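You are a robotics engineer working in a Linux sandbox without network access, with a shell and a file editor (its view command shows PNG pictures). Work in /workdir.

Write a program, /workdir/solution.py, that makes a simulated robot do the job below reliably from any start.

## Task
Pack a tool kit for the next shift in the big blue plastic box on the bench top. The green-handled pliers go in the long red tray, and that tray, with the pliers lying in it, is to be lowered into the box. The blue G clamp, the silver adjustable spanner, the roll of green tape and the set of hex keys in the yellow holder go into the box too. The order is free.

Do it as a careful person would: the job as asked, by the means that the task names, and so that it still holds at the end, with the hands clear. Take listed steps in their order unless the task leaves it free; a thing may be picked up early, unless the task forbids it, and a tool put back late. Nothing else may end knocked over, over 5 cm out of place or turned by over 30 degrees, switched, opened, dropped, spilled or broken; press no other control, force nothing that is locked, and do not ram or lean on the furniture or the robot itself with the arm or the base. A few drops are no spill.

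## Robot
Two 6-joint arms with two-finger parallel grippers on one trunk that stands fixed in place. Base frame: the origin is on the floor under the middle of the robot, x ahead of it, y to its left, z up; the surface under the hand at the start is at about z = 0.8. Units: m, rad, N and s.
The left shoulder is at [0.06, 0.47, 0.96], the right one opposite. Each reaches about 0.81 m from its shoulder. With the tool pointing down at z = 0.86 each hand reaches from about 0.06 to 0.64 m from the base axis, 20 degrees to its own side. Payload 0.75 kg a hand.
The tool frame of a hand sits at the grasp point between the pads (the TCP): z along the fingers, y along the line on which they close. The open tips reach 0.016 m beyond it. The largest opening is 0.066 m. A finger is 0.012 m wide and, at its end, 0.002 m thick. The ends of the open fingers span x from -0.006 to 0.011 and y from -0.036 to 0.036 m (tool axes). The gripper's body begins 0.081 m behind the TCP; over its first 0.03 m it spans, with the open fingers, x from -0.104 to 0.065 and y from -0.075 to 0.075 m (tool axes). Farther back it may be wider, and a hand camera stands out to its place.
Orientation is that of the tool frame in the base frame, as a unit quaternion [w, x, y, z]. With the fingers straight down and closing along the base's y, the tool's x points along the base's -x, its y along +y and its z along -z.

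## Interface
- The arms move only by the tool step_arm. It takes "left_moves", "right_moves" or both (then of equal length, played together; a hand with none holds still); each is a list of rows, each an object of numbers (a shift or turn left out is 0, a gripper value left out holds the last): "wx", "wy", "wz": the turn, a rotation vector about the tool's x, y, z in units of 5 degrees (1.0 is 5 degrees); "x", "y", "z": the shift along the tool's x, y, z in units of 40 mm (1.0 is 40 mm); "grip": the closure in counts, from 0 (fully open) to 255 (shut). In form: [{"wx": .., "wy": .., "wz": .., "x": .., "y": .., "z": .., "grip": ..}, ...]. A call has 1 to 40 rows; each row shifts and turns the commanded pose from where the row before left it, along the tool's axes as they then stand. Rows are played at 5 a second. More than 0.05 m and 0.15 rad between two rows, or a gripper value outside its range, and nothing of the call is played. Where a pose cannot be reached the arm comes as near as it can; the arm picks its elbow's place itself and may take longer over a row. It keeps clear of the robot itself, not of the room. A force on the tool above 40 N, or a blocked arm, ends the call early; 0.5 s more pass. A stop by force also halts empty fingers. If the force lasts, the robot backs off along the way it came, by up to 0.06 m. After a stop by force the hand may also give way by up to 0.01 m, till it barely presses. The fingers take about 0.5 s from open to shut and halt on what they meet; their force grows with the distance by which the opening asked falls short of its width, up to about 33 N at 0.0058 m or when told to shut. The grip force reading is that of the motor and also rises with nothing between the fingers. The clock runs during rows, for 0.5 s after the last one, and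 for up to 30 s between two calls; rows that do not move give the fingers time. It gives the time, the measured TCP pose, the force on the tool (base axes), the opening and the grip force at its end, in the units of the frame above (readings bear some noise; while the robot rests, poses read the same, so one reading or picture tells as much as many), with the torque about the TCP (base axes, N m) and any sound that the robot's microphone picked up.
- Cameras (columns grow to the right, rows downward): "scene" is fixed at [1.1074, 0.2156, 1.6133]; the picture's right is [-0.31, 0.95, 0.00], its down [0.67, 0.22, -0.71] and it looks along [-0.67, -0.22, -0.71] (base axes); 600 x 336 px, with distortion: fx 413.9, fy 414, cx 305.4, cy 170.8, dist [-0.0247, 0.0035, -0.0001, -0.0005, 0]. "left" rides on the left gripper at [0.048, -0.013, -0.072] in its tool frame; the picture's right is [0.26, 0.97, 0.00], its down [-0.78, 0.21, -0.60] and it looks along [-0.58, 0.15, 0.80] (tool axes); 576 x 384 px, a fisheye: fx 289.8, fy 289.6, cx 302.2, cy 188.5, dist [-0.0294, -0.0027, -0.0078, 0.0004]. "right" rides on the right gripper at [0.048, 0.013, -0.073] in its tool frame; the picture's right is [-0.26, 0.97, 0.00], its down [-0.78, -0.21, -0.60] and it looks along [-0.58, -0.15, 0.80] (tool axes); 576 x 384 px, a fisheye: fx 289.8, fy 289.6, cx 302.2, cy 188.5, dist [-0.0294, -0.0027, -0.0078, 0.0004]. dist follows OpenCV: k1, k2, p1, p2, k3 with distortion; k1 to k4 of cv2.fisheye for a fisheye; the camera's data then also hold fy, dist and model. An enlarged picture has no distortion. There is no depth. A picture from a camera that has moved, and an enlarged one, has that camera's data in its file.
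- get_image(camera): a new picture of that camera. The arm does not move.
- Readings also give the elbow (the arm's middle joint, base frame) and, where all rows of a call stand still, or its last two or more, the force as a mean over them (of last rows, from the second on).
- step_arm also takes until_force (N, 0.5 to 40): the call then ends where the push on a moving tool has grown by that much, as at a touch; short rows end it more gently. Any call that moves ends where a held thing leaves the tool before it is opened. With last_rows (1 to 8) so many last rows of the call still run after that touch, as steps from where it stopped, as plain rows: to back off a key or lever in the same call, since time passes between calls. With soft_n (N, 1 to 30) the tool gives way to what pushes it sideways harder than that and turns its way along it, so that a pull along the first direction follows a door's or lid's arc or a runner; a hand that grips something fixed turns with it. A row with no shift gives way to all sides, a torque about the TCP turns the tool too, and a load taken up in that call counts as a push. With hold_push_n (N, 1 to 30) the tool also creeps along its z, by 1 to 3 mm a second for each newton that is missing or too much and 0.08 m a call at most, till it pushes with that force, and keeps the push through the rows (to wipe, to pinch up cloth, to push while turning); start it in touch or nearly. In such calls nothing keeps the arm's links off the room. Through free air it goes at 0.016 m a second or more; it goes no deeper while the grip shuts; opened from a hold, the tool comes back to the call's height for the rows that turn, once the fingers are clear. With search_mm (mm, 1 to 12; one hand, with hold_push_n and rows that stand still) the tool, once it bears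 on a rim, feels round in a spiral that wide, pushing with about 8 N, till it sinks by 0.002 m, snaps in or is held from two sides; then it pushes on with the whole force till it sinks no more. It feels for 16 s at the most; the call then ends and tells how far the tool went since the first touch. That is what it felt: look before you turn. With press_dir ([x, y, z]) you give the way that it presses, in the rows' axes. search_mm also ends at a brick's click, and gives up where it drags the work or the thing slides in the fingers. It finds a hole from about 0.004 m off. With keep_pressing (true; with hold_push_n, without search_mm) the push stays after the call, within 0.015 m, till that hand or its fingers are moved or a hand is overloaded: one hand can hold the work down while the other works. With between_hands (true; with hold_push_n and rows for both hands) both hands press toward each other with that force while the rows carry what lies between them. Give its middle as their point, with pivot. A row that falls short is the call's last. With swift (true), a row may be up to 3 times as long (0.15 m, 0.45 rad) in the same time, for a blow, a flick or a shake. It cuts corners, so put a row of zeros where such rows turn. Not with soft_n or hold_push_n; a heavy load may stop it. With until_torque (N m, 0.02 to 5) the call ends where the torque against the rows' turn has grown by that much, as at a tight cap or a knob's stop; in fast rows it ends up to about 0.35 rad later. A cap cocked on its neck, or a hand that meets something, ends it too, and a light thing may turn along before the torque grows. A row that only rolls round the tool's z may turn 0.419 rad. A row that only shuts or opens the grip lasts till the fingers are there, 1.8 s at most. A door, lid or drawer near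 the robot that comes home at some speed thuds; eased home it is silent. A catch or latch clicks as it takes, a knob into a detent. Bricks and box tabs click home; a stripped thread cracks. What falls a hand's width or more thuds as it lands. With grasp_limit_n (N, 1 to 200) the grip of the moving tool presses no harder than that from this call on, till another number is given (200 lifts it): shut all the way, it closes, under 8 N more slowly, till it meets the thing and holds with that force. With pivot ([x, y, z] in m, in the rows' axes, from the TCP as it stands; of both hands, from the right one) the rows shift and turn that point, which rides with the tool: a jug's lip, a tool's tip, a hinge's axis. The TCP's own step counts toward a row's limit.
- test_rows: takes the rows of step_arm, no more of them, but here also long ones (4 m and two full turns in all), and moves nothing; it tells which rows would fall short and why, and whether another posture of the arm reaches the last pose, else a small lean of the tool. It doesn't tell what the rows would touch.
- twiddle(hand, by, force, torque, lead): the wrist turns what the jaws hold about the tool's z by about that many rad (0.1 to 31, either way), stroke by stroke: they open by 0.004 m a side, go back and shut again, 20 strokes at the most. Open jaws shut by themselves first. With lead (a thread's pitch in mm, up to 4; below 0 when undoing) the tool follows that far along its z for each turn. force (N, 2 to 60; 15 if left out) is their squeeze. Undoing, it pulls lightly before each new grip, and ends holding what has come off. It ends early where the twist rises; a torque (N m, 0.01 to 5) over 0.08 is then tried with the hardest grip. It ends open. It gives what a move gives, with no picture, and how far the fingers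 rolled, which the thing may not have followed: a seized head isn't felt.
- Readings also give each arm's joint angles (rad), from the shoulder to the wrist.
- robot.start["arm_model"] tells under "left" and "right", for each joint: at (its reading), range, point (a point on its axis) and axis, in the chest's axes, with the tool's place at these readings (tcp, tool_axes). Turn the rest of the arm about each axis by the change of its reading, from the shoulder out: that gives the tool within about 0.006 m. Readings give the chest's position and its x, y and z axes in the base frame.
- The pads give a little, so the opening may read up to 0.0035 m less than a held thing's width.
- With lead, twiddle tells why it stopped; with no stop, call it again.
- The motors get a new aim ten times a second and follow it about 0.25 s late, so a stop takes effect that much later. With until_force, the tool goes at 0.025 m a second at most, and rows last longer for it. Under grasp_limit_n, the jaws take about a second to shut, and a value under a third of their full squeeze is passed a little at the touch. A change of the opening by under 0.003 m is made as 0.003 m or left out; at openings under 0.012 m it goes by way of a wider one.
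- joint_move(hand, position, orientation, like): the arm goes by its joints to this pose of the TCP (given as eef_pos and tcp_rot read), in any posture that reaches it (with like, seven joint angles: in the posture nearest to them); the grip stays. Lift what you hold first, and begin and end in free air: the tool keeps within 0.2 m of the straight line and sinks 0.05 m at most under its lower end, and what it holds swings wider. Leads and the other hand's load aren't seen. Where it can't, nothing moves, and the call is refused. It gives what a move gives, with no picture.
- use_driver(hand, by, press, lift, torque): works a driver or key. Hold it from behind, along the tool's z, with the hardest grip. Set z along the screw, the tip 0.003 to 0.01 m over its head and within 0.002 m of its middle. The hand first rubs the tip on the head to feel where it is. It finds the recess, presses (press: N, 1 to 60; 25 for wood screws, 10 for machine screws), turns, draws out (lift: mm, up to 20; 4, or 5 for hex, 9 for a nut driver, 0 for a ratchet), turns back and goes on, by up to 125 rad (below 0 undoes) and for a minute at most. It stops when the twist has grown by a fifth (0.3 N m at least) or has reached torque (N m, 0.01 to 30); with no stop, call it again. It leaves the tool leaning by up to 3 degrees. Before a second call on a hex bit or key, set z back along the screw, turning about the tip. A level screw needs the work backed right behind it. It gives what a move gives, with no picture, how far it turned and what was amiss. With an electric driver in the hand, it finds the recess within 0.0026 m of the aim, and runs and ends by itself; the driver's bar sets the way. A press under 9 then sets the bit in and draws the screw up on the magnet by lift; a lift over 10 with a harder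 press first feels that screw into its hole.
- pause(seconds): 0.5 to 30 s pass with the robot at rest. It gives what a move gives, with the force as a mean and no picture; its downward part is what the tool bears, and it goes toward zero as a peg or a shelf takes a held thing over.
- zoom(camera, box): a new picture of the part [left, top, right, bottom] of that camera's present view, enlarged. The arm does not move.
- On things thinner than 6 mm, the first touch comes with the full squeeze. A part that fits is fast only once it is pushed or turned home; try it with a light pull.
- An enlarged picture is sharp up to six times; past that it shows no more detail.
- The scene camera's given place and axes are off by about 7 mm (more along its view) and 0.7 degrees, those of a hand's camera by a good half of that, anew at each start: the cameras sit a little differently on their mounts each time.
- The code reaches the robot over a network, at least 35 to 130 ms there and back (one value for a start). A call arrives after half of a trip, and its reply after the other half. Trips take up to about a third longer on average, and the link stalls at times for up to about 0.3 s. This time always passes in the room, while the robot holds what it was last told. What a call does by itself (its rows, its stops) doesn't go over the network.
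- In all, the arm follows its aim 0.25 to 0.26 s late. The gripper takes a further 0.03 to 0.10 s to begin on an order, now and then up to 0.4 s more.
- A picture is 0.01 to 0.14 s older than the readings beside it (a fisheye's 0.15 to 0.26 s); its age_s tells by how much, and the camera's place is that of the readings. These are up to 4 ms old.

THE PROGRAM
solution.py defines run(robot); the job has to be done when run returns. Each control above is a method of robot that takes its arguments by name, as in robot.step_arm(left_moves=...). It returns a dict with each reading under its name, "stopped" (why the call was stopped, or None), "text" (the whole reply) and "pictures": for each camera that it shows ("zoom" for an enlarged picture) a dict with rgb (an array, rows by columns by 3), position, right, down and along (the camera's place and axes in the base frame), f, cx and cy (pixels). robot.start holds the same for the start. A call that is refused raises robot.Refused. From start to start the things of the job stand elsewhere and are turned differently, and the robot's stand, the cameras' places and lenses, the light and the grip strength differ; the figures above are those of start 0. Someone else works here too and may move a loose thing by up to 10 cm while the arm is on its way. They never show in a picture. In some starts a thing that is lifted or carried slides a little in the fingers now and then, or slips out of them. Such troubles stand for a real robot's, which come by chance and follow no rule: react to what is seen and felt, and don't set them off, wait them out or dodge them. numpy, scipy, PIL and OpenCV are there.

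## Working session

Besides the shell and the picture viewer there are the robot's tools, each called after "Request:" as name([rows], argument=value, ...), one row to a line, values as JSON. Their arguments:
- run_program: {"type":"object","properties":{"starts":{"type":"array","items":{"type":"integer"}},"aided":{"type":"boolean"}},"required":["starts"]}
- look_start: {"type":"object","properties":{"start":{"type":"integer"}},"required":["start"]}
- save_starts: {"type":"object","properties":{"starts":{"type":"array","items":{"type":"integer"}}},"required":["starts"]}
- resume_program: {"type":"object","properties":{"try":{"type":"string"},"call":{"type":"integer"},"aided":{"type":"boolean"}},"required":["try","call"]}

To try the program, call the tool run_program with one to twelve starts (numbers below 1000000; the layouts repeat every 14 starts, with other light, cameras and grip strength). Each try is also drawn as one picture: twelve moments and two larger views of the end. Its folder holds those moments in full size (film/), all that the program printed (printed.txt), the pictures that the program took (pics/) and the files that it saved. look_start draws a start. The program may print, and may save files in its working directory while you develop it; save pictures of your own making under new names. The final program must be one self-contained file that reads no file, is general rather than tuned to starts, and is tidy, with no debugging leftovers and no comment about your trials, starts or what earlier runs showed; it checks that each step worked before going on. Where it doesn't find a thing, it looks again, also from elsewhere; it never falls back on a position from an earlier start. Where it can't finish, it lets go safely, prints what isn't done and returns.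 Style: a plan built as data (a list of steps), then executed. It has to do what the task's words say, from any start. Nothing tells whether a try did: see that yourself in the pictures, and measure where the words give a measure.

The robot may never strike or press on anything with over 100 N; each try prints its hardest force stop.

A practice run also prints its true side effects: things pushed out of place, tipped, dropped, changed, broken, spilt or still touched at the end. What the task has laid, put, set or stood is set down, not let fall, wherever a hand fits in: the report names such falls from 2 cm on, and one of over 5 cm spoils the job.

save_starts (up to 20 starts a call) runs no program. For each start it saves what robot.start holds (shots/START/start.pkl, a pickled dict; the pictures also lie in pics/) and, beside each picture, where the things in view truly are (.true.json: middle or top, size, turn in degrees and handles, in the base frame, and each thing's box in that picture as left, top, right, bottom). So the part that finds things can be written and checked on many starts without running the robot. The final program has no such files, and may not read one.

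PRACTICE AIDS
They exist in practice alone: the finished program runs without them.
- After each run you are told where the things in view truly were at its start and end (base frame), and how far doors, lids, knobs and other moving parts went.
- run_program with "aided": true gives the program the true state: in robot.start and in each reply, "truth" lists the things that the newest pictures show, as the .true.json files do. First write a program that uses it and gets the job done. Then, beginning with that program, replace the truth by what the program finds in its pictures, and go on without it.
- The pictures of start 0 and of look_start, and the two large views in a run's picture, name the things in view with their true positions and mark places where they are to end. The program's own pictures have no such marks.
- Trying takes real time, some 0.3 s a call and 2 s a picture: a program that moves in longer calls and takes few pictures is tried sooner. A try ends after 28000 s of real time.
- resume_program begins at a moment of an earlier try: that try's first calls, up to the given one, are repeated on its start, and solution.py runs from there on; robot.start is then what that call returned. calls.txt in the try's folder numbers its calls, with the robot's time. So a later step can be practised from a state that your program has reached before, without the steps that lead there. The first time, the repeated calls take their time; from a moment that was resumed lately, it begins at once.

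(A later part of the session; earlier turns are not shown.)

```bash
cd /workdir/dev; sed -n 421,600p p2.py
```

```text
    tips = block((-0.008, 0.002), (-grip.opening / 2, grip.opening / 2), (-TIP,)) @ rotation.T
    x, y, _ = rotation @ PINCH
    return frame(rotation, (grip.x - x, grip.y - y, grip.tip_height - tips[:, 2].min()))


def clearance_cost(chart, lying, points, name, margin=0.0):
    """The cost of how near points in the frame of a thing, lying at a pose, come to the other things."""
    cost = 0.0
    for other, shape in chart.shapes.items():
        near = apply(inv(chart.poses[other]) @ lying, points)
        near = near[(near[:, 2] < shape.height + 0.04) & (norm(near[:, :2], axis=1) < shape.radius + 0.04)]
        if other != name and len(near):
            gap = shape.distance(near)
            if shape.hollow and chart.within(lying, other):
                gap = shape.inset(near[near[:, 2] < shape.height]).min(initial=gap)
            cost += crowding(gap - margin, *((0.006, 0.03) if shape.height > 0.05 else (-0.002, 0.012)))
    return cost


def tray_grips(chart):
    """Pinches of the tray's long walls, the cheapest beside the weight of what lies in it."""
    weight = sum(0.75 * apply(inv(chart.poses["tray"]) @ chart.poses[name], (0.012, 0, 0))[0]
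                 for name in chart.contents("tray")[:1])
    return [Grip(x, y, 0, 0.0025, 0.013, 0.007, ((x - weight) / 0.03) ** 2, roll=8)
            for x in weight + np.arange(-0.04, 0.041, 0.01) for y in (-0.031, 0.031)]


def holds_on(chart, arms, name):
    """The ways in which the arms can take a thing where it lies, the easiest first."""
    lying, holds = chart.poses[name], []
    for grip in tray_grips(chart) if name == "tray" else chart.shapes[name].grips:
        points = hand_points(grip.opening)
        pitches = [p for p in (0, 10, -10, 18, -18, 25, -25, 32, -32, 38, -38, 44, -44) if abs(p) <= grip.pitch]
        rolls = [r for r in (0, 8, -8, 16, -16, 24, -24, 30, -30) if abs(r) <= grip.roll]
        for flip, pitch, roll in itertools.product((0, np.pi), pitches, rolls):
            pose = hand_on(grip, flip, pitch, roll)
            strains = [(arm, arm.strain(shift(z=0.03) @ lying @ pose)) for arm in arms]
            strains = [(arm, strain) for arm, strain in strains if np.isfinite(strain)]
            if strains:
                cost = grip.cost + (pitch / grip.pitch) ** 2 + 2 * abs(roll / max(grip.roll, 1))
                cost += crowding(apply(pose, BODY)[:, 2].min(), 0.008, 0.025)
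                cost += clearance_cost(chart, lying, apply(pose, points), name)
                holds += [Hold(arm, name, chart.shapes[name], grip, pose, cost + strain)
                          for arm, strain in strains if np.isfinite(cost)]
    return sorted(holds, key=lambda hold: hold.cost)


class Places:
    """Where on the box's floor a thing can be laid with one of its holds, in the box's frame."""

    def __init__(self, chart, holds):
        shape = holds[0].shape
        length, width, floor = BOX.hollow
        walls = np.array([length, width, length, width]) / 2
        grid = [np.arange(-(size // 0.024), size // 0.024 + 1) * 0.012 for size in (length, width)]
        x, y, turns = (column.ravel() for column in np.meshgrid(*grid, np.arange(len(HEADINGS))))
        spun = (np.arange(len(HEADINGS)) - turns[:, None]) % len(HEADINGS)
        moved = np.c_[x, y] @ DIRECTIONS.T
        room = (walls - (shape.extents[spun] + moved)[:, ::QUARTER]).min(1)
        x, y, turns, spun, moved, room = (column[room > 0.008] for column in (x, y, turns, spun, moved, room))
        self.poses = np.array([flat(0, 0, yaw, floor) for yaw in HEADINGS])[turns]
        self.poses[:, 0, 3], self.poses[:, 1, 3] = x, y
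        self.outlines = shape.extents[spun] + moved
        self.fingers = self.outlines.copy()
        self.costs, self.holds = np.full(len(x), np.inf), np.full(len(x), None)
        over_rim = shift(z=BOX.height + 0.02) @ chart.poses["box"] @ self.poses
        for hold in holds[:200]:
            points = apply(hold.pose, hand_points(hold.grip.width + 0.02))
            low = extents(points[points[:, 2] < BOX.height + 0.012])
            gap = (walls - low[spun[:, ::QUARTER]] - moved[:, ::QUARTER]).min(1)
            costs = hold.cost + crowding(gap, 0.008, 0.035)
            better = np.flatnonzero(costs < self.costs)
            costs[better] += hold.arm.strain(over_rim[better] @ hold.pose)
            better = better[costs[better] < self.costs[better]]
            self.costs[better], self.holds[better] = costs[better], hold
            self.fingers[better] = extents(points[points[:, 2] < 0.03])[spun[better]] + moved[better]
        self.costs += crowding(room, 0.008, 0.03)
        keep = np.isfinite(self.costs)
        for column in ("poses", "outlines", "fingers", "costs", "holds"):
            setattr(self, column, getattr(self, column)[keep])

    def beside(self, outline_there):
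        """What it costs at each place that something with these extents lies in the box."""
        opposite = np.roll(outline_there, 2 * QUARTER)
        gap = np.minimum((-self.outlines - opposite).max(1), (-self.fingers - opposite).max(1) + 0.005)
        return 3 * ramp(-gap, -0.022, 0) ** 2 + 20 * ramp(-gap, -0.005, 0.003) + 300 * np.maximum(-gap, 0)


def arrange(places, there):
    """A place for each thing, such that they cost least together; by taking some out and laying them anew."""
    alone = [options.costs + sum(map(options.beside, there)) for options in places]

    @functools.lru_cache(200)
    def pair(thing, other, place):
        return places[thing].beside(places[other].outlines[place])

    def costs(thing, layout):
        return alone[thing] + sum(pair(thing, *laid) for laid in layout.items())

    random, found = np.random.default_rng(0), []
    total, layout = np.inf, {}
    for heat in np.tile(np.geomspace(2, 0.05, 60), 3 * len(places) - 2):
        trial = {thing: place for thing, place in layout.items() if random.random() < 0.55}
        for thing in random.permutation([thing for thing in range(len(places)) if thing not in trial]).tolist():
            trial[thing] = np.argmin(costs(thing, trial) - heat * random.gumbel(size=len(alone[thing])))
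        cost = sum(costs(thing, {other: trial[other] for other in range(thing)})[trial[thing]] for thing in trial)
        if cost < total + 20 * heat:
            total, layout = cost, trial
            found.append((total, layout))
    return min(found, key=lambda item: item[0])


def place_in_box(chart, holds, later):
    """The hold, and the pose in the box, that leave the best places for the later things."""
    there = [extents(apply(inv(chart.poses["box"]) @ chart.poses[name], chart.shapes[name].corners))
             for name in chart.contents("box") if name != holds[0].name]
    first = Places(chart, holds)
    if not len(first.costs):
        raise Trouble(f"no place in the box can be reached with the {holds[0].name}")
    total, layout = arrange([first] + [places for places in later if len(places.costs)], there)
    place_in_box.total = total
    return first.holds[layout[0]], first.poses[layout[0]]


def place_in_tray(chart, holds):
    """The hold, and the pose in the tray, by which a thing is laid along its middle."""
    options = []
    for hold, yaw in itertools.product(holds, (0, np.pi)):
        seat = flat(0, 0, yaw, TRAY.hollow[2]) @ shift(x=-0.012)
        lying, points = chart.poses["tray"] @ seat, apply(hold.pose, hand_points(hold.grip.width + 0.003))
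        cost = hold.cost + hold.arm.strain(shift(z=0.06) @ lying @ hold.pose) + (hold.pose[0, 0] > 0)
        options.append((cost + clearance_cost(chart, lying, points[points[:, 2] > 0.025], hold.name), hold, seat))
    cost, hold, seat = min(options, key=lambda option: option[0])
    if not np.isfinite(cost):
        raise Trouble(f"the tray cannot be reached with the {hold.name}")
    return hold, seat


def room_beside(chart, name, pose):
    """How far from the box the hand has to work on a thing that lies at this pose."""
    spot = [(grip.x, grip.y, 0) for grip in chart.shapes[name].grips] + [(0, 0, 0)]
    return BOX.distance(apply(inv(chart.poses["box"]) @ pose, spot[:1]))


def place_aside(chart, holds):
    """A hold, and a free pose on the bench close by, where the box is not in the hand's way."""
    name, shape = holds[0].name, holds[0].shape
    rim, _ = walk(hull(shape.corners) * [1, 1, 0], 0.008)
    steps, options = np.arange(-0.12, 0.121, 0.012), []
    for x, y, yaw in itertools.product(steps, steps, np.arange(-2, 3) * 15 * DEG):
        lying = nudge(chart.poses[name], flat(x, y, yaw))
        cost = crowding(room_beside(chart, name, lying), ROOM + 0.005, ROOM + 0.025) + norm([x, y, 0.1 * yaw]) / 0.03
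        if np.isfinite(cost):
            options.append((cost + 2 * clearance_cost(chart, lying, rim, name, 0.008), lying))
    options = [(cost + hold.cost + hold.arm.strain(shift(z=0.03) @ lying @ hold.pose)
                + clearance_cost(chart, lying, apply(hold.pose, hand_points(hold.grip.opening)), name), hold, lying)
               for cost, lying in sorted(options, key=lambda option: option[0])[:15] for hold in holds[:15]]
    cost, hold, lying = min(options, key=lambda option: option[0], default=(np.inf, None, None))
    if not np.isfinite(cost):
        raise Trouble(f"there is no free place near the {name}")
    return hold, lying
```

```bash
cd /workdir/dev; cat p3.py
```

```text
# ---------------------------------------------------------------- looking

def at_height(pose, z):
    return shift(z=z - pose[2, 3]) @ pose


def apart(a, b):
    """How far two poses differ, with a turn counted at 0.1 m from its axis."""
    difference = untwist(inv(a) @ b)
    return norm(difference[:3]) + 0.1 * norm(difference[3:])


class Scout:
    """Moves the hands over the bench, and keeps the map up to date with the cameras."""

    def __init__(self, robot):
        self.link, self.chart = Link(robot), Map()
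        self.arms = [Arm(side, self.link, self.chart) for side in SIDES]
        self.first_pictures = robot.start["pictures"]
        self.scene = View(self.first_pictures["scene"])
        self.whites = {}

    def hover(self, arm, pose):
        """The pose at a height where the hand and its load clear the box."""
        height = CRUISE
        if arm.load:
            corners = np.vstack([apply(at_height(hand, 0) @ inv(arm.load.pose), arm.load.hold.shape.corners)
                                 for hand in (arm.pose, pose)])
            height = max(height, BENCH + BOX.height + 0.035 - corners[:, 2].min())
        return arm.drawn_in(at_height(pose, height), EASY_REACH + 0.01)

    def rise(self, arm):
        if arm.pose[2, 3] < self.hover(arm, arm.pose)[2, 3] - 0.012:
            arm.go(self.hover(arm, arm.pose), pace=0.015)

    def travel(self, arm, goal):
        """Go up and over to a pose, with the other arm out of the way."""
        for other in self.arms:
            if other is not arm and apart(other.pose, other.home) > 0.05:
                self.rise(other)
                other.go(other.home)
        if apart(arm.pose, goal) > 0.02:
            self.rise(arm)
            arm.go(goal, pace=0.02 if arm.load else 0.03)

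    def go_home(self):
        for arm in self.arms:
            self.travel(arm, arm.home)

    def hand_shot(self, arm, picture=None):
        if picture is None:
            self.link.call("pause", seconds=0.5)
            arm.check_grip()
            picture = self.link.call("get_image", camera=arm.side)["pictures"][arm.side]
        view = View(picture, self.whites.get(arm.side))
        view.cover(finger_blocks(arm.read("width")), inv(arm.mount))
        if arm.load:
            self.measure_load(arm, view)
            shape = arm.load.hold.shape
            view.cover(shape.seen + shape.bare, inv(arm.load.pose @ arm.mount))
        return Shot(view, arm.side, arm.reading, arm.mount)

    def measure_load(self, arm, view):
        """Find how the carried thing lies in the hand; it may have slid or swung round the pinch."""
        load, shape, best = arm.load, arm.load.hold.shape, None
        for swing in ((0, 0), (0, 15), (0, -15), (20, 0), (-20, 0), (0, 35), (0, -35), (40, 0), (-40, 0)):
            hand = load.pose @ shift(*PINCH) @ frame(turn(np.r_[swing, 0] * DEG)) @ shift(*-PINCH)
            match = fit(view, shape.colour, shape.contour, inv(hand @ arm.mount),
                        spread(4, 3, 3, 6, 10, 5), 30, pivot=hand @ shift(*PINCH))
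            if best is None or match.in_view > 0.15 and match.support > best.support + 0.1:
                best = match
            if best.support > SURE:
                break
        if best.support > LIKELY:
            load.pose = inv(arm.mount @ best.pose)
        return best

    def scene_shot(self, area):
        """An enlarged picture of an area of the bench, or None if the scene camera does not see it."""
        camera = nudge(self.scene.stated, self.chart.poses["scene"])
        pixels = self.scene.pixels(apply(inv(camera), block(*area, (BENCH, BENCH + 0.03))))
        size = self.scene.blind.shape[::-1]
        low, high = np.clip(pixels.min(0), 0, size), np.clip(pixels.max(0), 0, size)
        if (high - low).min() < 20:
            return None
        reply = self.link.call("zoom", camera="scene", box=[int(edge) for edge in (*low, *high)])
        view = View(reply["pictures"]["zoom"], self.scene.white)
        shot = Shot(view, "scene", view.stated, np.eye(4))
        for arm in self.arms:
            view.cover(arm.parts(), inv(self.chart.camera(shot)))
        return shot

    def nearest_arm(self, point):
        return min(self.arms, key=lambda arm: norm(point[:2] - arm.shoulder[:2]))

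    def search(self, name, shots, area, least, ruled_out=()):
        """Put a thing on the map where it shows best in these shots, within reach and by at least this score."""
        best = None
        for shot in filter(None, shots):
            for shape, match in self.chart.seek(shot, name, area):
                point = (self.chart.camera(shot) @ match.pose)[:2, 3]
                if match.score > least and norm(point - self.nearest_arm(point).shoulder[:2]) < 0.8 \
                        and all(norm(point - other) > 0.03 for other in ruled_out):
                    best, least = (shot, name, shape, match), match.score
            if least > CERTAIN:
                break
        if best:
            self.chart.adopt(*best)
        return bool(best)

    def refresh(self, shot, target=None):
        """Bring the map up to date with a shot, seeking the target and what has gone; gives what it showed."""
        chart, shown = self.chart, set()
        if target in chart.shapes and target != "box":
            chart.loosen(target, spread(4, 4, 0, 0, 0, 3))
        for name in [name for name in SHAPES if shot and name in chart.shapes]:
            match, taken = chart.track(shot, name)
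            sought = name == target or match.in_view > 0.6 and match.support < 0.4
            if taken or sought and self.search(name, [shot], around(chart.poses[name], 0.12), SURE):
                shown.add(name)
        return shown

    def overview(self):
        """Check the box, and what lies round it, with the scene camera."""
        return self.refresh(self.scene_shot(around(self.chart.poses["box"], 0.3)), "box")

    def look_over(self, arm, point, bearing=0.0):
        """A shot of a point on the bench by a hand camera above it."""
        heading = np.arctan2(*(point[:2] - arm.shoulder[:2])[::-1]) + bearing
        self.travel(arm, arm.drawn_in(flat(*point[:2], heading, CRUISE + 0.015) @ shift(x=-0.06), EASY_REACH))
        return self.hand_shot(arm)

    def vantages(self):
        """Shots that together cover the work area, from ever more places."""
        for ys in ((-0.6, -0.1), (0.1, 0.6), (-0.25, 0.25)):
            self.go_home()
            yield self.scene_shot(((0.25, 0.8), ys))
        for arm in self.arms:
            self.go_home()
            yield self.hand_shot(arm)
        for y, x in itertools.product((-0.1, -0.3, -0.5, 0.1, 0.3, 0.5), (0.36, 0.6)):
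            yield self.look_over(self.nearest_arm(np.array([x, y])), np.array([x, y]))

    def leads(self, name):
        """The places where a thing may be, one by one, with the thing put on the map at each."""
        if name in self.chart.shapes:
            yield self.chart.poses[name][:2, 3]
        tried = []
        for shot in self.vantages():
            if self.search(name, [shot], WORK_AREA, LIKELY, tried):
                tried.append(self.chart.poses[name][:2, 3])
                yield tried[-1]

    def find(self, name):
        """Look at a thing from above, wherever it now is; gives the things that this look showed."""
        for point in self.leads(name):
            for bearing in (0, 0.6, -0.6):
                shown = self.overview() if name == "box" else set()
                if name not in shown:
                    shown = self.refresh(self.look_over(self.nearest_arm(point), point, bearing), name)
                if name in shown:
                    return shown
            self.chart.forget(name)
        raise Trouble(f"the {name} cannot be found")

    def inspect(self, names, shown=frozenset()):
        """Make sure where these things are, unless they have just been shown."""
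        for name in names:
            if name not in shown:
                shown = shown | self.find(name)

    def survey(self):
        """Calibrate the hand cameras, and put on the map what can be seen from afar."""
        self.search("box", [Shot(self.scene, "scene", self.scene.stated, np.eye(4))], WORK_AREA, LIKELY)
        for arm in self.arms:
            picture = self.first_pictures[arm.side]
            arm.mount = calibrate_mount(View(picture), arm.mount, arm.read("width"))
            self.refresh(self.hand_shot(arm, picture))
        shots = list(itertools.islice(self.vantages(), 5))
        for arm, shot in zip(self.arms, shots[3:]):
            self.whites[arm.side] = shot.view.white
        for name in SHAPES:
            if name in self.chart.shapes or self.search(name, shots, WORK_AREA, LIKELY):
                for shot in filter(None, shots):
                    self.chart.track(shot, name)


# ---------------------------------------------------------------- handling

class Blocked(Trouble):
    """The load could not be set down there; it is still in the hand."""


class Packer(Scout):
    """Carries out the steps of a plan."""

    def __init__(self, robot, plan):
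        super().__init__(robot)
        self.plan, self.made = plan, set()

    def ready(self, step):
        return step.carrying is None or self.chart.seated(step.carrying, step.thing)

    def done(self, step):
        return step in self.made and self.chart.seated(step.thing, step.holder) and self.ready(step)

    def holds(self, name):
        holds = holds_on(self.chart, self.arms, name)
        if not holds:
            raise Trouble(f"the {name} cannot be reached")
        return holds

    def choose(self, step, holds, later):
        return place_in_box(self.chart, holds, later) if step.holder == "box" else place_in_tray(self.chart, holds)

    def later_places(self, step):
        """Where in the box the things of the other open steps could go."""
        names = [other.thing for other in self.plan if other is not step and not self.done(other)
                 and other.holder == step.holder and other.thing in self.chart.shapes]
        return [Places(self.chart, holds) for holds in (holds_on(self.chart, self.arms, name) for name in names) if holds]

    def pick(self, hold):
        arm, name, chart = hold.arm, hold.name, self.chart

        def goal():
            return chart.poses[name] @ hold.pose

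        def check(shown):
            points = apply(hold.pose, hand_points(hold.grip.opening))
            if not shown or chart.shapes[name] is not hold.shape or apart(goal(), planned) > 0.025:
                raise Trouble(f"the {name} is no longer where it was")
            if not np.isfinite(clearance_cost(chart, chart.poses[name], points, name)):
                raise Trouble(f"there is no room for the hand at the {name}")

        planned = goal()
        arm.fingers(hold.grip.opening)
        self.travel(arm, self.hover(arm, planned))
        self.overview()
        self.refresh(self.hand_shot(arm))
        check(True)
        arm.settle(self.hover(arm, goal()), 6 * MM, 1)
        if arm.lower(shift(z=0.04) @ goal()) > 0.015:
            raise Trouble(f"something is in the way of the {name}")
        check(name in self.refresh(self.hand_shot(arm), name))
        arm.settle(shift(z=0.03) @ goal(), 2 * MM, 3)
        if arm.lower(shift(z=0.003) @ goal()) > 0.008:
            raise Trouble(f"the fingers came down on the {name}")
        arm.settle(goal(), 1.5 * MM, 3)
        arm.fingers(0)
        width = arm.read("width")
        if not max(hold.grip.width - 0.009, 0.3 * hold.grip.width) < width < hold.grip.width + 0.009:
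            arm.fingers(max(hold.grip.opening, width + 0.004))
            raise Trouble(f"the fingers missed the {name}")
        lying = chart.poses[name]
        contents = {other: (chart.shapes[other], inv(lying) @ chart.poses[other]) for other in chart.contents(name)}
        taken = replace(hold, pose=inv(lying) @ arm.pose)
        arm.load = Load(taken, taken.pose, width, lying, contents)
        for other in (name, *contents):
            chart.forget(other)
        self.made = {step for step in self.made if name not in (step.thing, step.carrying)}
        arm.go(shift(z=0.04) @ arm.pose, pace=0.008)
        self.hand_shot(arm)

    def lay(self, arm, step, later):
        """Bring the load down until it rests in the step's holder."""
        chart, load, holder = self.chart, arm.load, step.holder
        holds = load.holds()
        hold, seat = self.choose(step, holds, later)
        planned = chart.poses[holder] @ seat

        def goal():
            return chart.poses[holder] @ seat @ load.holds()[holds.index(hold)].pose

        def look(shown=frozenset()):
            shown = shown | self.refresh(self.hand_shot(arm), None if holder in shown else holder)
            if holder not in shown:
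                self.refresh(self.scene_shot(around(planned, 0.25)), holder)
            if holder not in shown or apart(chart.poses[holder] @ seat, planned) > 0.02:
                raise Blocked(f"the {holder} is no longer where it was")

        self.travel(arm, self.hover(arm, goal()))
        look(self.overview() & {"box"})
        arm.settle(self.hover(arm, goal()), 5 * MM, 2)
        heights, tolerance = ((0.035,), 4 * MM) if holder == "box" else ((0.055, 0.035), 1.3 * MM)
        for height in heights:
            if arm.lower(shift(z=height) @ goal()) > 0.015:
                raise Blocked(f"something is in the way into the {holder}")
            look({"box"})
            arm.settle(shift(z=height) @ goal(), tolerance)
        arm.lower(goal())
        self.hand_shot(arm)
        if not chart.fits(load.hold.shape, arm.pose @ inv(load.pose), holder) or arm.pose[2, 3] > goal()[2, 3] + 0.015:
            raise Blocked(f"the {step.thing} did not come down in the {holder}")

    def release(self, arm, gap):
        """Let go of the load and draw the fingers out; gives the things that a look then shows."""
        arm.fingers(arm.read("width") + gap)
        name = arm.unload(JUST_LAID)
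        arm.go(shift(z=0.04) @ arm.pose, pace=0.008)
        shown = self.refresh(self.hand_shot(arm), name)
        self.withdraw(arm)
        return shown

    def put(self, arm, lying):
        """Lower the load to a pose below it and leave it there."""
        arm.lower(lying @ arm.load.holds()[1].pose)
        self.release(arm, 0.005)

    def withdraw(self, arm):
        self.rise(arm)
        if arm.read("width") < FULL_OPENING - 0.004:
            arm.fingers(FULL_OPENING)

    def set_aside(self, name):
        """Move a thing a little way off the box, so that the hand has room there."""
        hold, lying = place_aside(self.chart, self.holds(name))
        self.pick(hold)
        hold.arm.go(shift(z=0.04) @ lying @ hold.pose, pace=0.01)
        self.put(hold.arm, lying)

    def perform(self, step):
        """Make a step, and look whether it holds."""
        chart, things = self.chart, [name for name in (step.thing, step.carrying) if name]
        self.inspect(["box", step.holder] + things, {"box"} & chart.shapes.keys())
        if self.done(step):
            return
        if step.holder == "tray" and room_beside(chart, "tray", chart.poses["tray"]) < ROOM:
            self.set_aside("tray")
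            self.inspect([step.holder] + things)
        if not self.ready(step):
            raise Trouble(f"the {step.thing} does not hold the {step.carrying}")
        later = self.later_places(step)
        hold, _ = self.choose(step, self.holds(step.thing), later)
        self.pick(hold)
        for tries_left in (2, 1, 0):
            try:
                self.lay(hold.arm, step, later)
                break
            except Blocked:
                if not tries_left:
                    raise
                self.rise(hold.arm)
        self.made.add(step)
        self.inspect(things, self.release(hold.arm, 0.012 if step.holder == "box" else 0.005))
        if not self.done(step):
            raise Trouble(f"the {step.thing} did not stay in the {step.holder}")

    def put_back(self, arm):
        self.travel(arm, self.hover(arm, arm.load.origin @ arm.load.hold.pose))
        self.put(arm, arm.load.origin)

    def put_down(self, arm):
        self.put(arm, at_height(arm.pose @ inv(arm.load.holds()[1].pose), BENCH))

    def recover(self):
        """Leave the hands empty, open and up; a load goes back to where it was taken."""
        for arm in self.arms:
            for way in (self.put_back, self.put_down):
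                with suppress(Trouble):
                    if arm.load:
                        way(arm)
            with suppress(Trouble):
                self.withdraw(arm)

    def review(self):
        """With the hands out of the way, see whether the steps that were made still hold."""
        self.go_home()
        shown = self.overview() if "box" in self.chart.shapes else set()
        self.inspect(["box"] + [step.thing for step in self.plan if step in self.made], shown)


# ---------------------------------------------------------------- the plan

@dataclass(frozen=True)
class Step:
    """Lay a thing in a holder, with another thing lying in it if one is named."""
    thing: str
    holder: str
    carrying: str = None


PLAN = [
    Step("pliers", "tray"),
    Step("tray", "box", carrying="pliers"),
    Step("clamp", "box"),
    Step("spanner", "box"),
    Step("hex keys", "box"),
    Step("tape", "box"),
]
ROUNDS, TRIES = 3, 3        # passes through the plan, and tries of a step in each


def run(robot):
    packer = Packer(robot, PLAN)

    def attempt(action, *arguments):
        try:
            action(*arguments)
        except Trouble as trouble:
            print(f"Trouble: {trouble}.")
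            packer.recover()

    attempt(packer.survey)
    for _ in range(ROUNDS):
        for step in PLAN:
            for _ in range(TRIES):
                if not packer.done(step) and packer.ready(step):
                    attempt(packer.perform, step)
        attempt(packer.review)
        if all(map(packer.done, PLAN)):
            break
    attempt(packer.go_home)
    undone = [f"the {step.thing} into the {step.holder}" for step in PLAN if not packer.done(step)]
    print(f"Not done: {', '.join(undone)}." if undone else "The kit is packed.")
```

```bash
cd /workdir/dev; cat devlog.py; cat mk.sh sm.sh tr.sh lg.sh; cat j4.py; ls /workdir/runs | tail -30
```

```text
"""Development harness: logs what main.py does, with overlays, and compares with the truth when aided."""
import sys,time,os,pickle,traceback
import numpy as np, cv2
import main as M
from numpy.linalg import inv,norm
np.set_printoptions(suppress=True,linewidth=200,precision=1)
NAMES={'parts tote':'box','pin tray':'tray','pliers':'pliers','g clamp':'clamp','adjustable spanner':'spanner','insulating tape':'tape','hex key set':'hex keys','oil bottle':'bottle'}
S=dict(n=0,truth={},t=0,views=[],job=None,calls=0)
F=None
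def log(*a):
    print(f"[{S['t']:6.1f}]",*a,file=F,flush=True)
def p6(T):
    yaw=M.yaw_of(T); lean=M.untwist(M.frame(M.turn([0,0,-yaw])@T[:3,:3]))[3:5]
    return '(%.1f %.1f %.1f | %.1f %.1f yaw %.1f)'%(*(T[:3,3]*1000),*np.degrees(lean),np.degrees(yaw))
def wrap(obj,name,after=None,before=None):
    f=getattr(obj,name)
    def g(*a,**k):
        if before: before(*a,**k)
        r=f(*a,**k)
        if after: after(r,*a,**k)
        return r
    setattr(obj,name,g)
def flush():
    for v in S['views']:
        cv2.imwrite(f'ov/{v.number:03d}.jpg',v.draw,[cv2.IMWRITE_JPEG_QUALITY,88])
    S['views']=S['views'][-6:]
def draw(view,colour,contour,m,label,col):
    if not hasattr(view,'draw'): return
    eye=inv(m.pose)[:3,3]; pts,ways=contour(eye,max(.003,5*norm(eye)/view.f))
    uv=view.pixels(M.apply(m.pose,pts))
    for u in uv:
        if np.isfinite(u).all() and abs(u).max()<2000: cv2.circle(view.draw,(int(round(u[0])),int(round(u[1]))),1,col,-1)
    c=np.clip(np.median(uv,0),[0,12],[480,370]); cv2.putText(view.draw,label,(int(c[0]),int(c[1])),0,.4,col,1)
def install(robot):
    global F
    F=open('log.txt','w'); os.makedirs('ov',exist_ok=True); os.makedirs('shots',exist_ok=True)
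    def truth(r):
        for t in r.get('truth') or []:
            if t['name'] in NAMES: S['truth'][NAMES[t['name']]]=t
    truth(robot.start)
    def view_init(r,v,pic,*a,**k):
        v.number=S['n']; S['n']+=1; v.draw=np.ascontiguousarray(pic['rgb'][...,::-1]); S['views'].append(v)
        cv2.putText(v.draw,str(v.number),(4,16),0,.6,(0,255,255),2)
    wrap(M.View,'__init__',view_init)
    def called(r,link,control,**k):
        S['t']=r.get('t',S['t']); truth(r); S['calls']+=1
        if control=='step_arm':
            for side in M.SIDES:
                rows=k.get(side+'_moves')
                if rows:
                    o={a:b for a,b in k.items() if 'moves' not in a}
                    S['line']=f"   #{S['calls']} {side[0]}{len(rows)}{'g' if o else ''} F {np.array(r[side+'_contact_force']).round().astype(int)} w {r[side+'_width']*1000:.1f}"+(' STOP '+r['stopped'].replace('the force on the tool changed by as much as was asked; the commanded pose now lies on the row','').replace("'s line, as far along as the tool got",'guard') if r['stopped'] else '')
                    if 'grip' in rows[0]: log(S['line'],'grip %.0f'%rows[0]['grip'],'gf %.1f'%r[side+'_gripper_force'])
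            extra=[l for l in r['text'].split('\n') if l and not l.startswith(('t:','left_','right_','chest','left joints','right joints'))]
            extra=[l for l in extra if 'as was asked' not in l and 'stops so far' not in l and 'passed its limit' not in l]
            if extra: log('   TEXT',extra)
    wrap(M.Link,'call',called)
    def moved(r,arm,goal,*a,**k):
        poses=[goal]
        d=M.untwist(inv(poses[-1])@arm.pose)
        log(S['line'],f"-> {p6(poses[-1])} miss {(arm.pose[:3,3]-poses[-1][:3,3])*1000} {np.degrees(norm(d[3:])):.1f} L{1000*norm(arm.span(arm.reading)):.0f}")
    wrap(M.Arm,'move',moved)
    fit=M.fit
    def fit2(view,colour,contour,*a,**k):
        m=fit(view,colour,contour,*a,**k); S['last']=(view,colour,contour,m); return m
    M.fit=fit2
    def err(chart,name):
        t=S['truth'].get(name)
        if not t: return ''
        P=chart.poses[name]; c=P[:3,3]+(P[:3,1]*-.0075 if name=='pliers' else 0); per=chart.shapes[name].period
        return 'err %s yaw %.1f'%((c-[*t['centre'][:2],t['foot_top_z'][0]])*1000,np.degrees(M.wrap(M.yaw_of(P)-np.radians(t['yaw']),per)) if per else 0)
    def tracked(r,chart,shot,name):
        m=S['last'][3]
        if m.in_view>.1:
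            draw(*S['last'],f'{name} {m.support:.2f}',(0,255,0) if r[1] else (0,0,255))
            log(f"  v{shot.view.number} {shot.sensor} track {name} {m.support:.2f}/{m.in_view:.2f} {'ok' if r[1] else 'FAIL'} {p6(chart.poses[name])} {err(chart,name)}")
    wrap(M.Map,'track',tracked)
    def sought(r,chart,shot,name,area):
        log(f"  v{shot.view.number} {shot.sensor} seek {name}",[f'{m.support:.2f}/{m.in_view:.2f}@{((chart.camera(shot)@m.pose)[:2,3]*1000).round()}' for s,m in r[:3]])
        for s,m in r[:1]: draw(shot.view,s.colour,s.contour,m,f'{name}? {m.score:.2f}',(255,0,255))
    wrap(M.Map,'seek',sought)
    wrap(M.Map,'adopt',lambda r,chart,shot,name,*a:log(f"  v{shot.view.number} adopt {name} {p6(chart.poses[name])} {err(chart,name)}"))
    def shot_done(r,job,*a,**k):
        if r is None: return
        v=r.view; e=cv2.Canny((v.blind*255).astype(np.uint8),50,100)>0; v.draw[e]=(255,255,0)
        loads={a.side:(a.load.hold.name,a.load.pose,M.SHAPES[a.load.hold.name].index(a.load.hold.shape),a.read('width')) for a in job.arms if a.load}
        pickle.dump(dict(pic=v.picture,white=v.white,blind=np.packbits(v.blind>0),sensor=r.sensor,anchor=r.anchor,mount=r.mount,poses=job.chart.poses,cov=job.chart.covariance,shapes={n:M.SHAPES[n].index(s) for n,s in job.chart.shapes.items()},loads=loads,truth=dict(S['truth']),widths={a.side:a.read('width') for a in job.arms}),open(f'shots/{v.number:03d}.pkl','wb'))
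        flush()
    wrap(M.Scout,'hand_shot',shot_done); wrap(M.Scout,'scene_shot',shot_done)
    def loaded(m,job,arm,view):
        draw(*S['last'][:3],m,f'held {m.support:.2f}',(0,255,255))
        log(f"  v{view.number} held {m.support:.2f}/{m.in_view:.2f} in hand {p6(inv(arm.load.pose))} world {p6(arm.pose@inv(arm.load.pose))}")
    wrap(M.Scout,'measure_load',loaded)
    wrap(M.Packer,'pick',before=lambda job,h:log(f"PICK {h.name} {h.arm.side} cost {h.cost:.2f} hand {p6(h.pose)} armerr {np.degrees(M.untwist(job.chart.poses[h.arm.side])[3:])} {job.chart.poses[h.arm.side][:3,3]*1000}"))
    wrap(M.Packer,'lay',before=lambda job,*a:log("LAY"))
    wrap(M.Packer,'choose',lambda r,job,step,holds,later:log("CHOSE",step.thing,holds.index(r[0]),p6(r[1]),'L %.0f'%(1000*norm(r[0].arm.span(r[0].arm.as_read(M.shift(z=.14)@job.chart.poses[step.holder]@r[1]@r[0].pose))))))
    wrap(M.Packer,'set_aside',before=lambda job,n:log('ASIDE',n))
    wrap(M.Packer,'review',before=lambda job:log("REVIEW"))
    wrap(M.Scout,'find',before=lambda job,n:log("FIND",n,'cpu %.0f'%time.process_time()))
    wrap(M.Trouble,'__init__',before=lambda t,*a:log("TROUBLE",*a))
def run(robot):
    install(robot)
    try: M.run(robot)
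    except Exception:
        traceback.print_exc(); log(traceback.format_exc())
    flush(); log('END cpu %.0f calls %d views %d'%(time.process_time(),S['calls'],S['n']))
cd /workdir/dev; cat p1.py p2.py p3.py > main.py; python -c "import devlog"
cat > ../solution.py <<'X'
import sys; sys.path.insert(0,'/workdir/dev')
from devlog import run
X
for r in "$@"; do echo "== $r"; grep "PICK\|CHOSE\|held\|TROUBLE\|STOP\|FIND\|REVIEW\|ASIDE\|END\|TEXT\|Error\|grip 255" /workdir/runs/$r/log.txt | sed 's/armerr.*//; s/stopped in //; s/the force on the tool //' | cut -c1-150; done
for r in "$@"; do echo "== $r"; grep "TROUBLE\|STOP\|ASIDE\|END\|Error" /workdir/runs/$r/log.txt | grep -v "guard" | sed 's/armerr.*//; s/stopped in //; s/the force on the tool //' | cut -c1-170; done
# lg.sh RUN from to [pattern to drop]
awk -v a=$2 -v b=$3 '{t=substr($0,2,6)+0} t>=a&&t<=b' /workdir/runs/$1/log.txt | grep -v "stops so far\|${4:-track\|seek}" | sed 's/stopped in //; s/the force on the tool //; s/(the readings.*measured one//; s/ (right hand)//; s/ (left hand)//' | cut -c1-175
from main import *
import pickle
from scipy.optimize import least_squares
np.set_printoptions(precision=2,suppress=True,linewidth=200)
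def torques(arm,reading,F,T):
    q=arm.joints(reading); out=[]
    for j in range(6):
        d=arm.reading_at(q+np.eye(6)[j]*1e-5)
        v=(arm.span(d)-arm.span(arm.reading_at(q)))/1e-5; w=untwist(frame(d[:3,:3]@arm.reading_at(q)[:3,:3].T))[3:]/1e-5
        out.append(-(v@F+w@T))
    return np.array(out)
if __name__=='__main__':
  for st in (0,2,5):
    L=pickle.load(open(f'../runs/007_start{st}/log.pkl','rb'))
    S=pickle.load(open(f'../shots/{st}/start.pkl','rb'))
    class R: start=S
    link=Link(R)
    for s in SIDES:
        link.readings=S
        arm=Arm(s,link,Map()); E=L['log']; H0=arm.reading
        Q=[];TA=[]
        for e in E:
            link.readings=e['r']; Q.append(arm.joints(arm.reading)); TA.append(torques(arm,arm.reading,np.array(arm.read('contact_force')),np.array(arm.read('wrist_torque'))))
        Q=np.array(Q);TA=np.array(TA); dq=np.vstack([np.zeros(6),np.diff(Q,axis=0)])
        def C(p):
            X=H0@twist(p[:6])@inv(H0); return np.array([arm.joints(X@e['paths'][s][-1]) for e in E])
        g=np.cos(Q[:,1])*.306+np.cos(Q[:,1]-Q[:,2])*.3-.45
        def res(p):
            d=(C(p)-Q)*1000; res.d=d
            r=d-TA*p[6:12]-p[12:18]; r[:,1]-=p[18]*g; r[:,2]-=p[19]*(np.cos(Q[:,1]-Q[:,2])-.8)
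            res.r=r
            return np.r_[r[2:].ravel(),p[:6]*3000]
        r=least_squares(res,np.zeros(20)); res(r.x)
        print(st,s,'mrad/Nm',r.x[6:12],'const',r.x[12:18],r.x[18:],'sd',res.r[2:].std(0),'of',res.d[2:].std(0))
        o=[]
        for j in range(6):
            m=abs(dq[:,j])>.012; m[:2]=False
            A=np.c_[np.ones(m.sum()),np.sign(dq[m,j]),np.sign(dq[m,j])*g[m]]
            x=np.linalg.lstsq(A,TA[m,j],rcond=None)[0]; o.append('%s sd%.2f'%(x,(A@x-TA[m,j]).std()))
        print('     ',' '.join(o))
002_start4
003_start0
003_start13
003_start4
003_start6
004_start2
006_start0
007_start0
007_start2
007_start5
008_start0
009_start0
009_start1
```

```bash
cd /workdir/runs; ls 009_start1; cat 009_start1/printed.txt | head -30; for r in 008_start0 009_start0 009_start1 006_start0; do echo == $r; grep -A14 "PICK pliers" $r/log.txt 2>/dev/null | grep "PICK" | cut -c1-150;  done; cd ../dev; sh sm.sh 009_start1 | grep -v guard | head -60
```

```text
calls.txt
film
film.png
log.txt
ov
pics
printed.txt
shots
solution.py
Trouble: the pliers slipped out of the fingers.
Trouble: the tray is no longer where it was.
Trouble: the tray is no longer where it was.
Trouble: the right arm was stopped: stopped in row 3 (right hand): the force on the tool passed its limit at 40 N (the readings are from after the stop); the commanded pose is now the measured one.
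Trouble: the fingers missed the spanner.
Trouble: the fingers missed the spanner.
Trouble: something is in the way of the hex keys.
Trouble: something is in the way of the hex keys.
Trouble: something is in the way of the hex keys.
Trouble: the fingers came down on the tape.
Trouble: something is in the way of the tape.
Trouble: the tray is no longer where it was.
Trouble: the tray is no longer where it was.
Trouble: the tray is no longer where it was.
Trouble: the right arm was stopped: stopped in row 3 (right hand): the force on the tool passed its limit at 40 N (the readings are from after the stop); the commanded pose is now the measured one.
Trouble: the right arm was stopped: stopped in row 3 (right hand): the force on the tool passed its limit at 40 N (the readings are from after the stop); the commanded pose is now the measured one.
Trouble: the fingers missed the spanner.
Trouble: something is in the way of the hex keys.
Trouble: something is in the way of the hex keys.
Trouble: something is in the way of the hex keys.
Trouble: the tray is no longer where it was.
Trouble: something is in the way into the tray.
Trouble: the pliers cannot be found.
Trouble: the right arm was stopped: stopped in row 2 (right hand): the force on the tool passed its limit at 41 N (the readings are from after the stop); the commanded pose is now the measured one.
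Trouble: the fingers missed the spanner.
Trouble: the fingers missed the spanner.
Trouble: the fingers missed the hex keys.
Trouble: the hex keys cannot be reached.
Trouble: the hex keys cannot be reached.
Not done: the pliers into the tray, the tray into the box, the spanner into the box, the hex keys into the box.
== 008_start0
[  48.1] PICK pliers left cost 0.00 hand (26.0 0.0 19.5 | 0.0 0.0 yaw 180.0) armerr [2.  0.2 1.2] [-1.8  2.8  0.8]
== 009_start0
[  50.7] PICK pliers left cost 0.00 hand (26.0 0.0 19.5 | 0.0 0.0 yaw 180.0) armerr [2.1 0.1 1.2] [-2.1  4.2  0.8]
== 009_start1
[  88.3] PICK pliers left cost 0.00 hand (26.0 0.0 19.5 | 0.0 0.0 yaw 180.0) armerr [ 5.1 -3.8 -0.3] [ 1.1  4.5 -0.4]
[ 124.8] PICK pliers left cost 1.05 hand (32.0 0.0 19.5 | 0.0 0.0 yaw 0.0) armerr [ 5.8 -3.9  0.1] [-3.7  9.7 -0.2]
[ 190.0] PICK pliers left cost 0.55 hand (32.0 0.0 19.5 | 0.0 0.0 yaw 0.0) armerr [ 5.6 -3.9  0.1] [-1.6  4.2  0.6]
[ 619.2] PICK pliers left cost 0.69 hand (32.0 0.0 19.5 | 0.0 0.0 yaw 0.0) armerr [ 5.4 -4.1  0.6] [-3.8  3.2 -0.4]
[ 681.6] PICK pliers left cost 0.63 hand (32.0 0.0 19.5 | 0.0 0.0 yaw 0.0) armerr [ 5.4 -3.9  0.5] [-3.   2.6  0.5]
[ 749.7] PICK pliers left cost 0.61 hand (32.0 0.0 19.5 | 0.0 0.0 yaw 0.0) armerr [ 5.5 -4.   0.7] [-3.5  2.3  0. ]
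[ 977.8] PICK pliers left cost 2.52 hand (32.0 0.0 19.5 | 0.0 0.0 yaw 0.0) armerr [ 5.4 -4.2  0.8] [-4.6  3.4 -1. ]
[1043.2] PICK pliers left cost 2.50 hand (30.1 0.0 22.6 | -0.0 -10.0 yaw 180.0) armerr [ 5.5 -4.   0.7] [-3.4  2.8 -0.5]
== 006_start0
[  47.8] PICK pliers left cost 0.00 hand (24.0 0.0 19.0 | 0.0 0.0 yaw 180.0) armerr [2.  0.2 1.3] [-2.1  2.3 -0.2]
== 009_start1
[  11.2] FIND tray cpu 38
[  44.1] ASIDE tray
[  44.1] PICK tray left cost 0.27 hand (-13.0 -31.0 23.0 | 0.0 0.0 yaw 180.0) 
[  66.3]    #26 l2 F [11 -3 -2] w 2.0 grip 255 gf 33.2
[  69.5]   v16 held 1.00/0.12 in hand (-12.3 -31.2 -20.5 | 0.3 -0.6 yaw 179.5) world (403.5 353.3 839.4 | 0.3 -0.8 yaw 172.1)
[  85.0] FIND tray cpu 41
[  88.3] CHOSE pliers 0 (-12.0 0.0 3.0 | 0.0 0.0 yaw 0.0) L 487
[  88.3] PICK pliers left cost 0.00 hand (26.0 0.0 19.5 | 0.0 0.0 yaw 180.0) 
[ 107.9]    #52 l2 F [ 0  1 10] w 33.4 grip 255 gf 32.6
[ 111.2]   v22 held 0.90/0.69 in hand (22.1 0.7 -26.4 | -2.4 -20.7 yaw -179.1) world (307.3 434.6 828.3 | -2.7 -21.7 yaw 179.7)
[ 111.2] CHOSE pliers 0 (-12.0 0.0 3.0 | 0.0 0.0 yaw 0.0) L 426
[ 113.9]    TEXT ['row 8 (left hand): the held thing left the tool; the commanded pose is now the measured one']
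[ 113.9] TROUBLE the pliers slipped out of the fingers
[ 116.7] FIND tray cpu 42
[ 120.5] FIND pliers cpu 42
[ 124.8] CHOSE pliers 0 (12.0 -0.0 3.0 | 0.0 0.0 yaw 180.0) L 521
[ 124.8] PICK pliers left cost 1.05 hand (32.0 0.0 19.5 | 0.0 0.0 yaw 0.0) 
[ 148.6]    #76 l2 F [5 0 8] w 39.2 grip 255 gf 33.1
[ 151.9]   v28 held 0.99/0.36 in hand (-34.1 6.0 -22.4 | 6.9 0.8 yaw -1.2) world (382.3 396.9 834.1 | 6.9 1.0 yaw 18.4)
[ 151.9] CHOSE pliers 0 (12.0 -0.0 3.0 | 0.0 0.0 yaw 180.0) L 509
[ 158.6]   v30 held 0.96/0.37 in hand (-34.4 7.0 -23.5 | 8.1 -0.4 yaw -3.1) world (488.4 377.1 961.8 | 2.6 -1.9 yaw 22.8)
[ 158.6] TROUBLE the tray is no longer where it was
[ 158.6] CHOSE pliers 0 (12.0 -0.0 3.0 | 0.0 0.0 yaw 180.0) L 510
[ 161.1]   v33 held 0.99/0.37 in hand (-34.4 7.8 -24.4 | 11.6 -0.4 yaw -3.2) world (488.7 377.6 960.8 | 6.1 -1.9 yaw 22.7)
[ 161.1] TROUBLE the tray is no longer where it was
[ 161.1] CHOSE pliers 0 (12.0 -0.0 3.0 | 0.0 0.0 yaw 180.0) L 504
[ 163.4]   v36 held 0.98/0.37 in hand (-34.5 8.0 -24.7 | 12.0 -1.4 yaw -3.8) world (488.7 377.8 960.5 | 6.5 -3.0 yaw 22.3)
[ 163.4] TROUBLE the tray is no longer where it was
[ 183.1] FIND tray cpu 47
[ 186.2] FIND pliers cpu 48
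[ 190.0] CHOSE pliers 0 (12.0 -0.0 3.0 | 0.0 0.0 yaw 180.0) L 521
[ 190.0] PICK pliers left cost 0.55 hand (32.0 0.0 19.5 | 0.0 0.0 yaw 0.0) 
[ 213.4]    #119 l2 F [-8  1  3] w 39.6 grip 255 gf 33.0
[ 216.7]   v44 held 0.98/0.36 in hand (-33.6 4.8 -22.1 | 4.5 1.2 yaw 0.3) world (386.8 398.6 834.2 | 5.4 1.4 yaw 16.1)
[ 216.7] CHOSE pliers 0 (12.0 -0.0 3.0 | 0.0 0.0 yaw 180.0) L 514
[ 223.1]   v46 held 0.98/0.37 in hand (-34.1 6.2 -23.4 | 6.6 1.0 yaw -1.6) world (492.9 382.3 962.1 | 3.5 -1.0 yaw 24.3)
[ 223.1] TROUBLE the tray is no longer where it was
[ 223.1] CHOSE pliers 0 (12.0 -0.0 3.0 | 0.0 0.0 yaw 180.0) L 511
[ 225.3]   v49 held 0.99/0.36 in hand (-34.2 6.4 -23.5 | 6.8 0.4 yaw -2.3) world (492.9 382.4 962.2 | 3.7 -1.7 yaw 23.6)
[ 225.3] TROUBLE the tray is no longer where it was
[ 225.3] CHOSE pliers 0 (12.0 -0.0 3.0 | 0.0 0.0 yaw 180.0) L 512
[ 227.5]   v52 held 0.97/0.37 in hand (-34.2 7.0 -24.2 | 8.6 0.1 yaw -2.6) world (492.9 383.0 961.6 | 5.5 -2.0 yaw 23.3)
[ 227.5] TROUBLE the tray is no longer where it was
[ 246.9] FIND clamp cpu 52
[ 252.8] CHOSE clamp 40 (72.0 -84.0 5.0 | 0.0 0.0 yaw -90.0) L 574
[ 252.8] PICK clamp right cost 7.25 hand (-32.7 1.3 25.5 | 13.6 -38.4 yaw 95.5) 
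[ 278.4]    #162 r2 F [-4  0  0] w 21.2 grip 255 gf 32.7
[ 281.6]   v59 held 0.91/0.30 in hand (-10.4 -38.8 -14.6 | -40.0 -13.2 yaw -84.2) world (446.0 -205.7 833.8 | -1.2 -1.8 yaw 4.2)
[ 281.6] CHOSE clamp 0 (72.0 -84.0 5.0 | 0.0 0.0 yaw -90.0) L 586
[ 292.6]   v61 held 0.93/0.30 in hand (-11.3 -38.5 -13.6 | -41.7 -12.1 yaw -83.8) world (507.5 -21.5 953.2 | -1.7 0.2 yaw -90.2)
[ 301.2]   v62 held 0.90/0.30 in hand (-11.3 -38.6 -13.7 | -41.5 -12.4 yaw -83.9) world (514.5 -14.2 842.2 | 0.3 0.0 yaw -91.0)
[ 305.1]   v63 held 0.81/0.30 in hand (-11.9 -38.9 -12.2 | -41.4 -12.9 yaw -84.8) world (513.4 -13.5 804.9 | -0.1 -0.2 yaw -91.7)
[ 313.8] FIND spanner cpu 59
[ 319.3] CHOSE spanner 4 (-72.0 -72.0 5.0 | 0.0 0.0 yaw -60.0) L 554
[ 319.3] PICK spanner right cost 0.21 hand (18.9 1.0 18.7 | 0.0 -18.0 yaw 180.0) 
[ 340.7]    TEXT ['stops so far: 1, the hardest at 40 N', 'row 3 (right hand): passed its limit at 40 N (the readings are from after the stop); the co
[ 340.7]    #199 r3 F [-3 -1  4] w 55.2 STOP row 3 (right hand): passed its limit at 40 N (the readings are from after the stop); the commanded pose i
[ 340.7] TROUBLE the right arm was stopped: row 3 (right hand): passed its limit at 40 N (the readings are from after the stop); the commanded pose is
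[ 343.9]    TEXT ['stops so far: 1, the hardest at 40 N']
```

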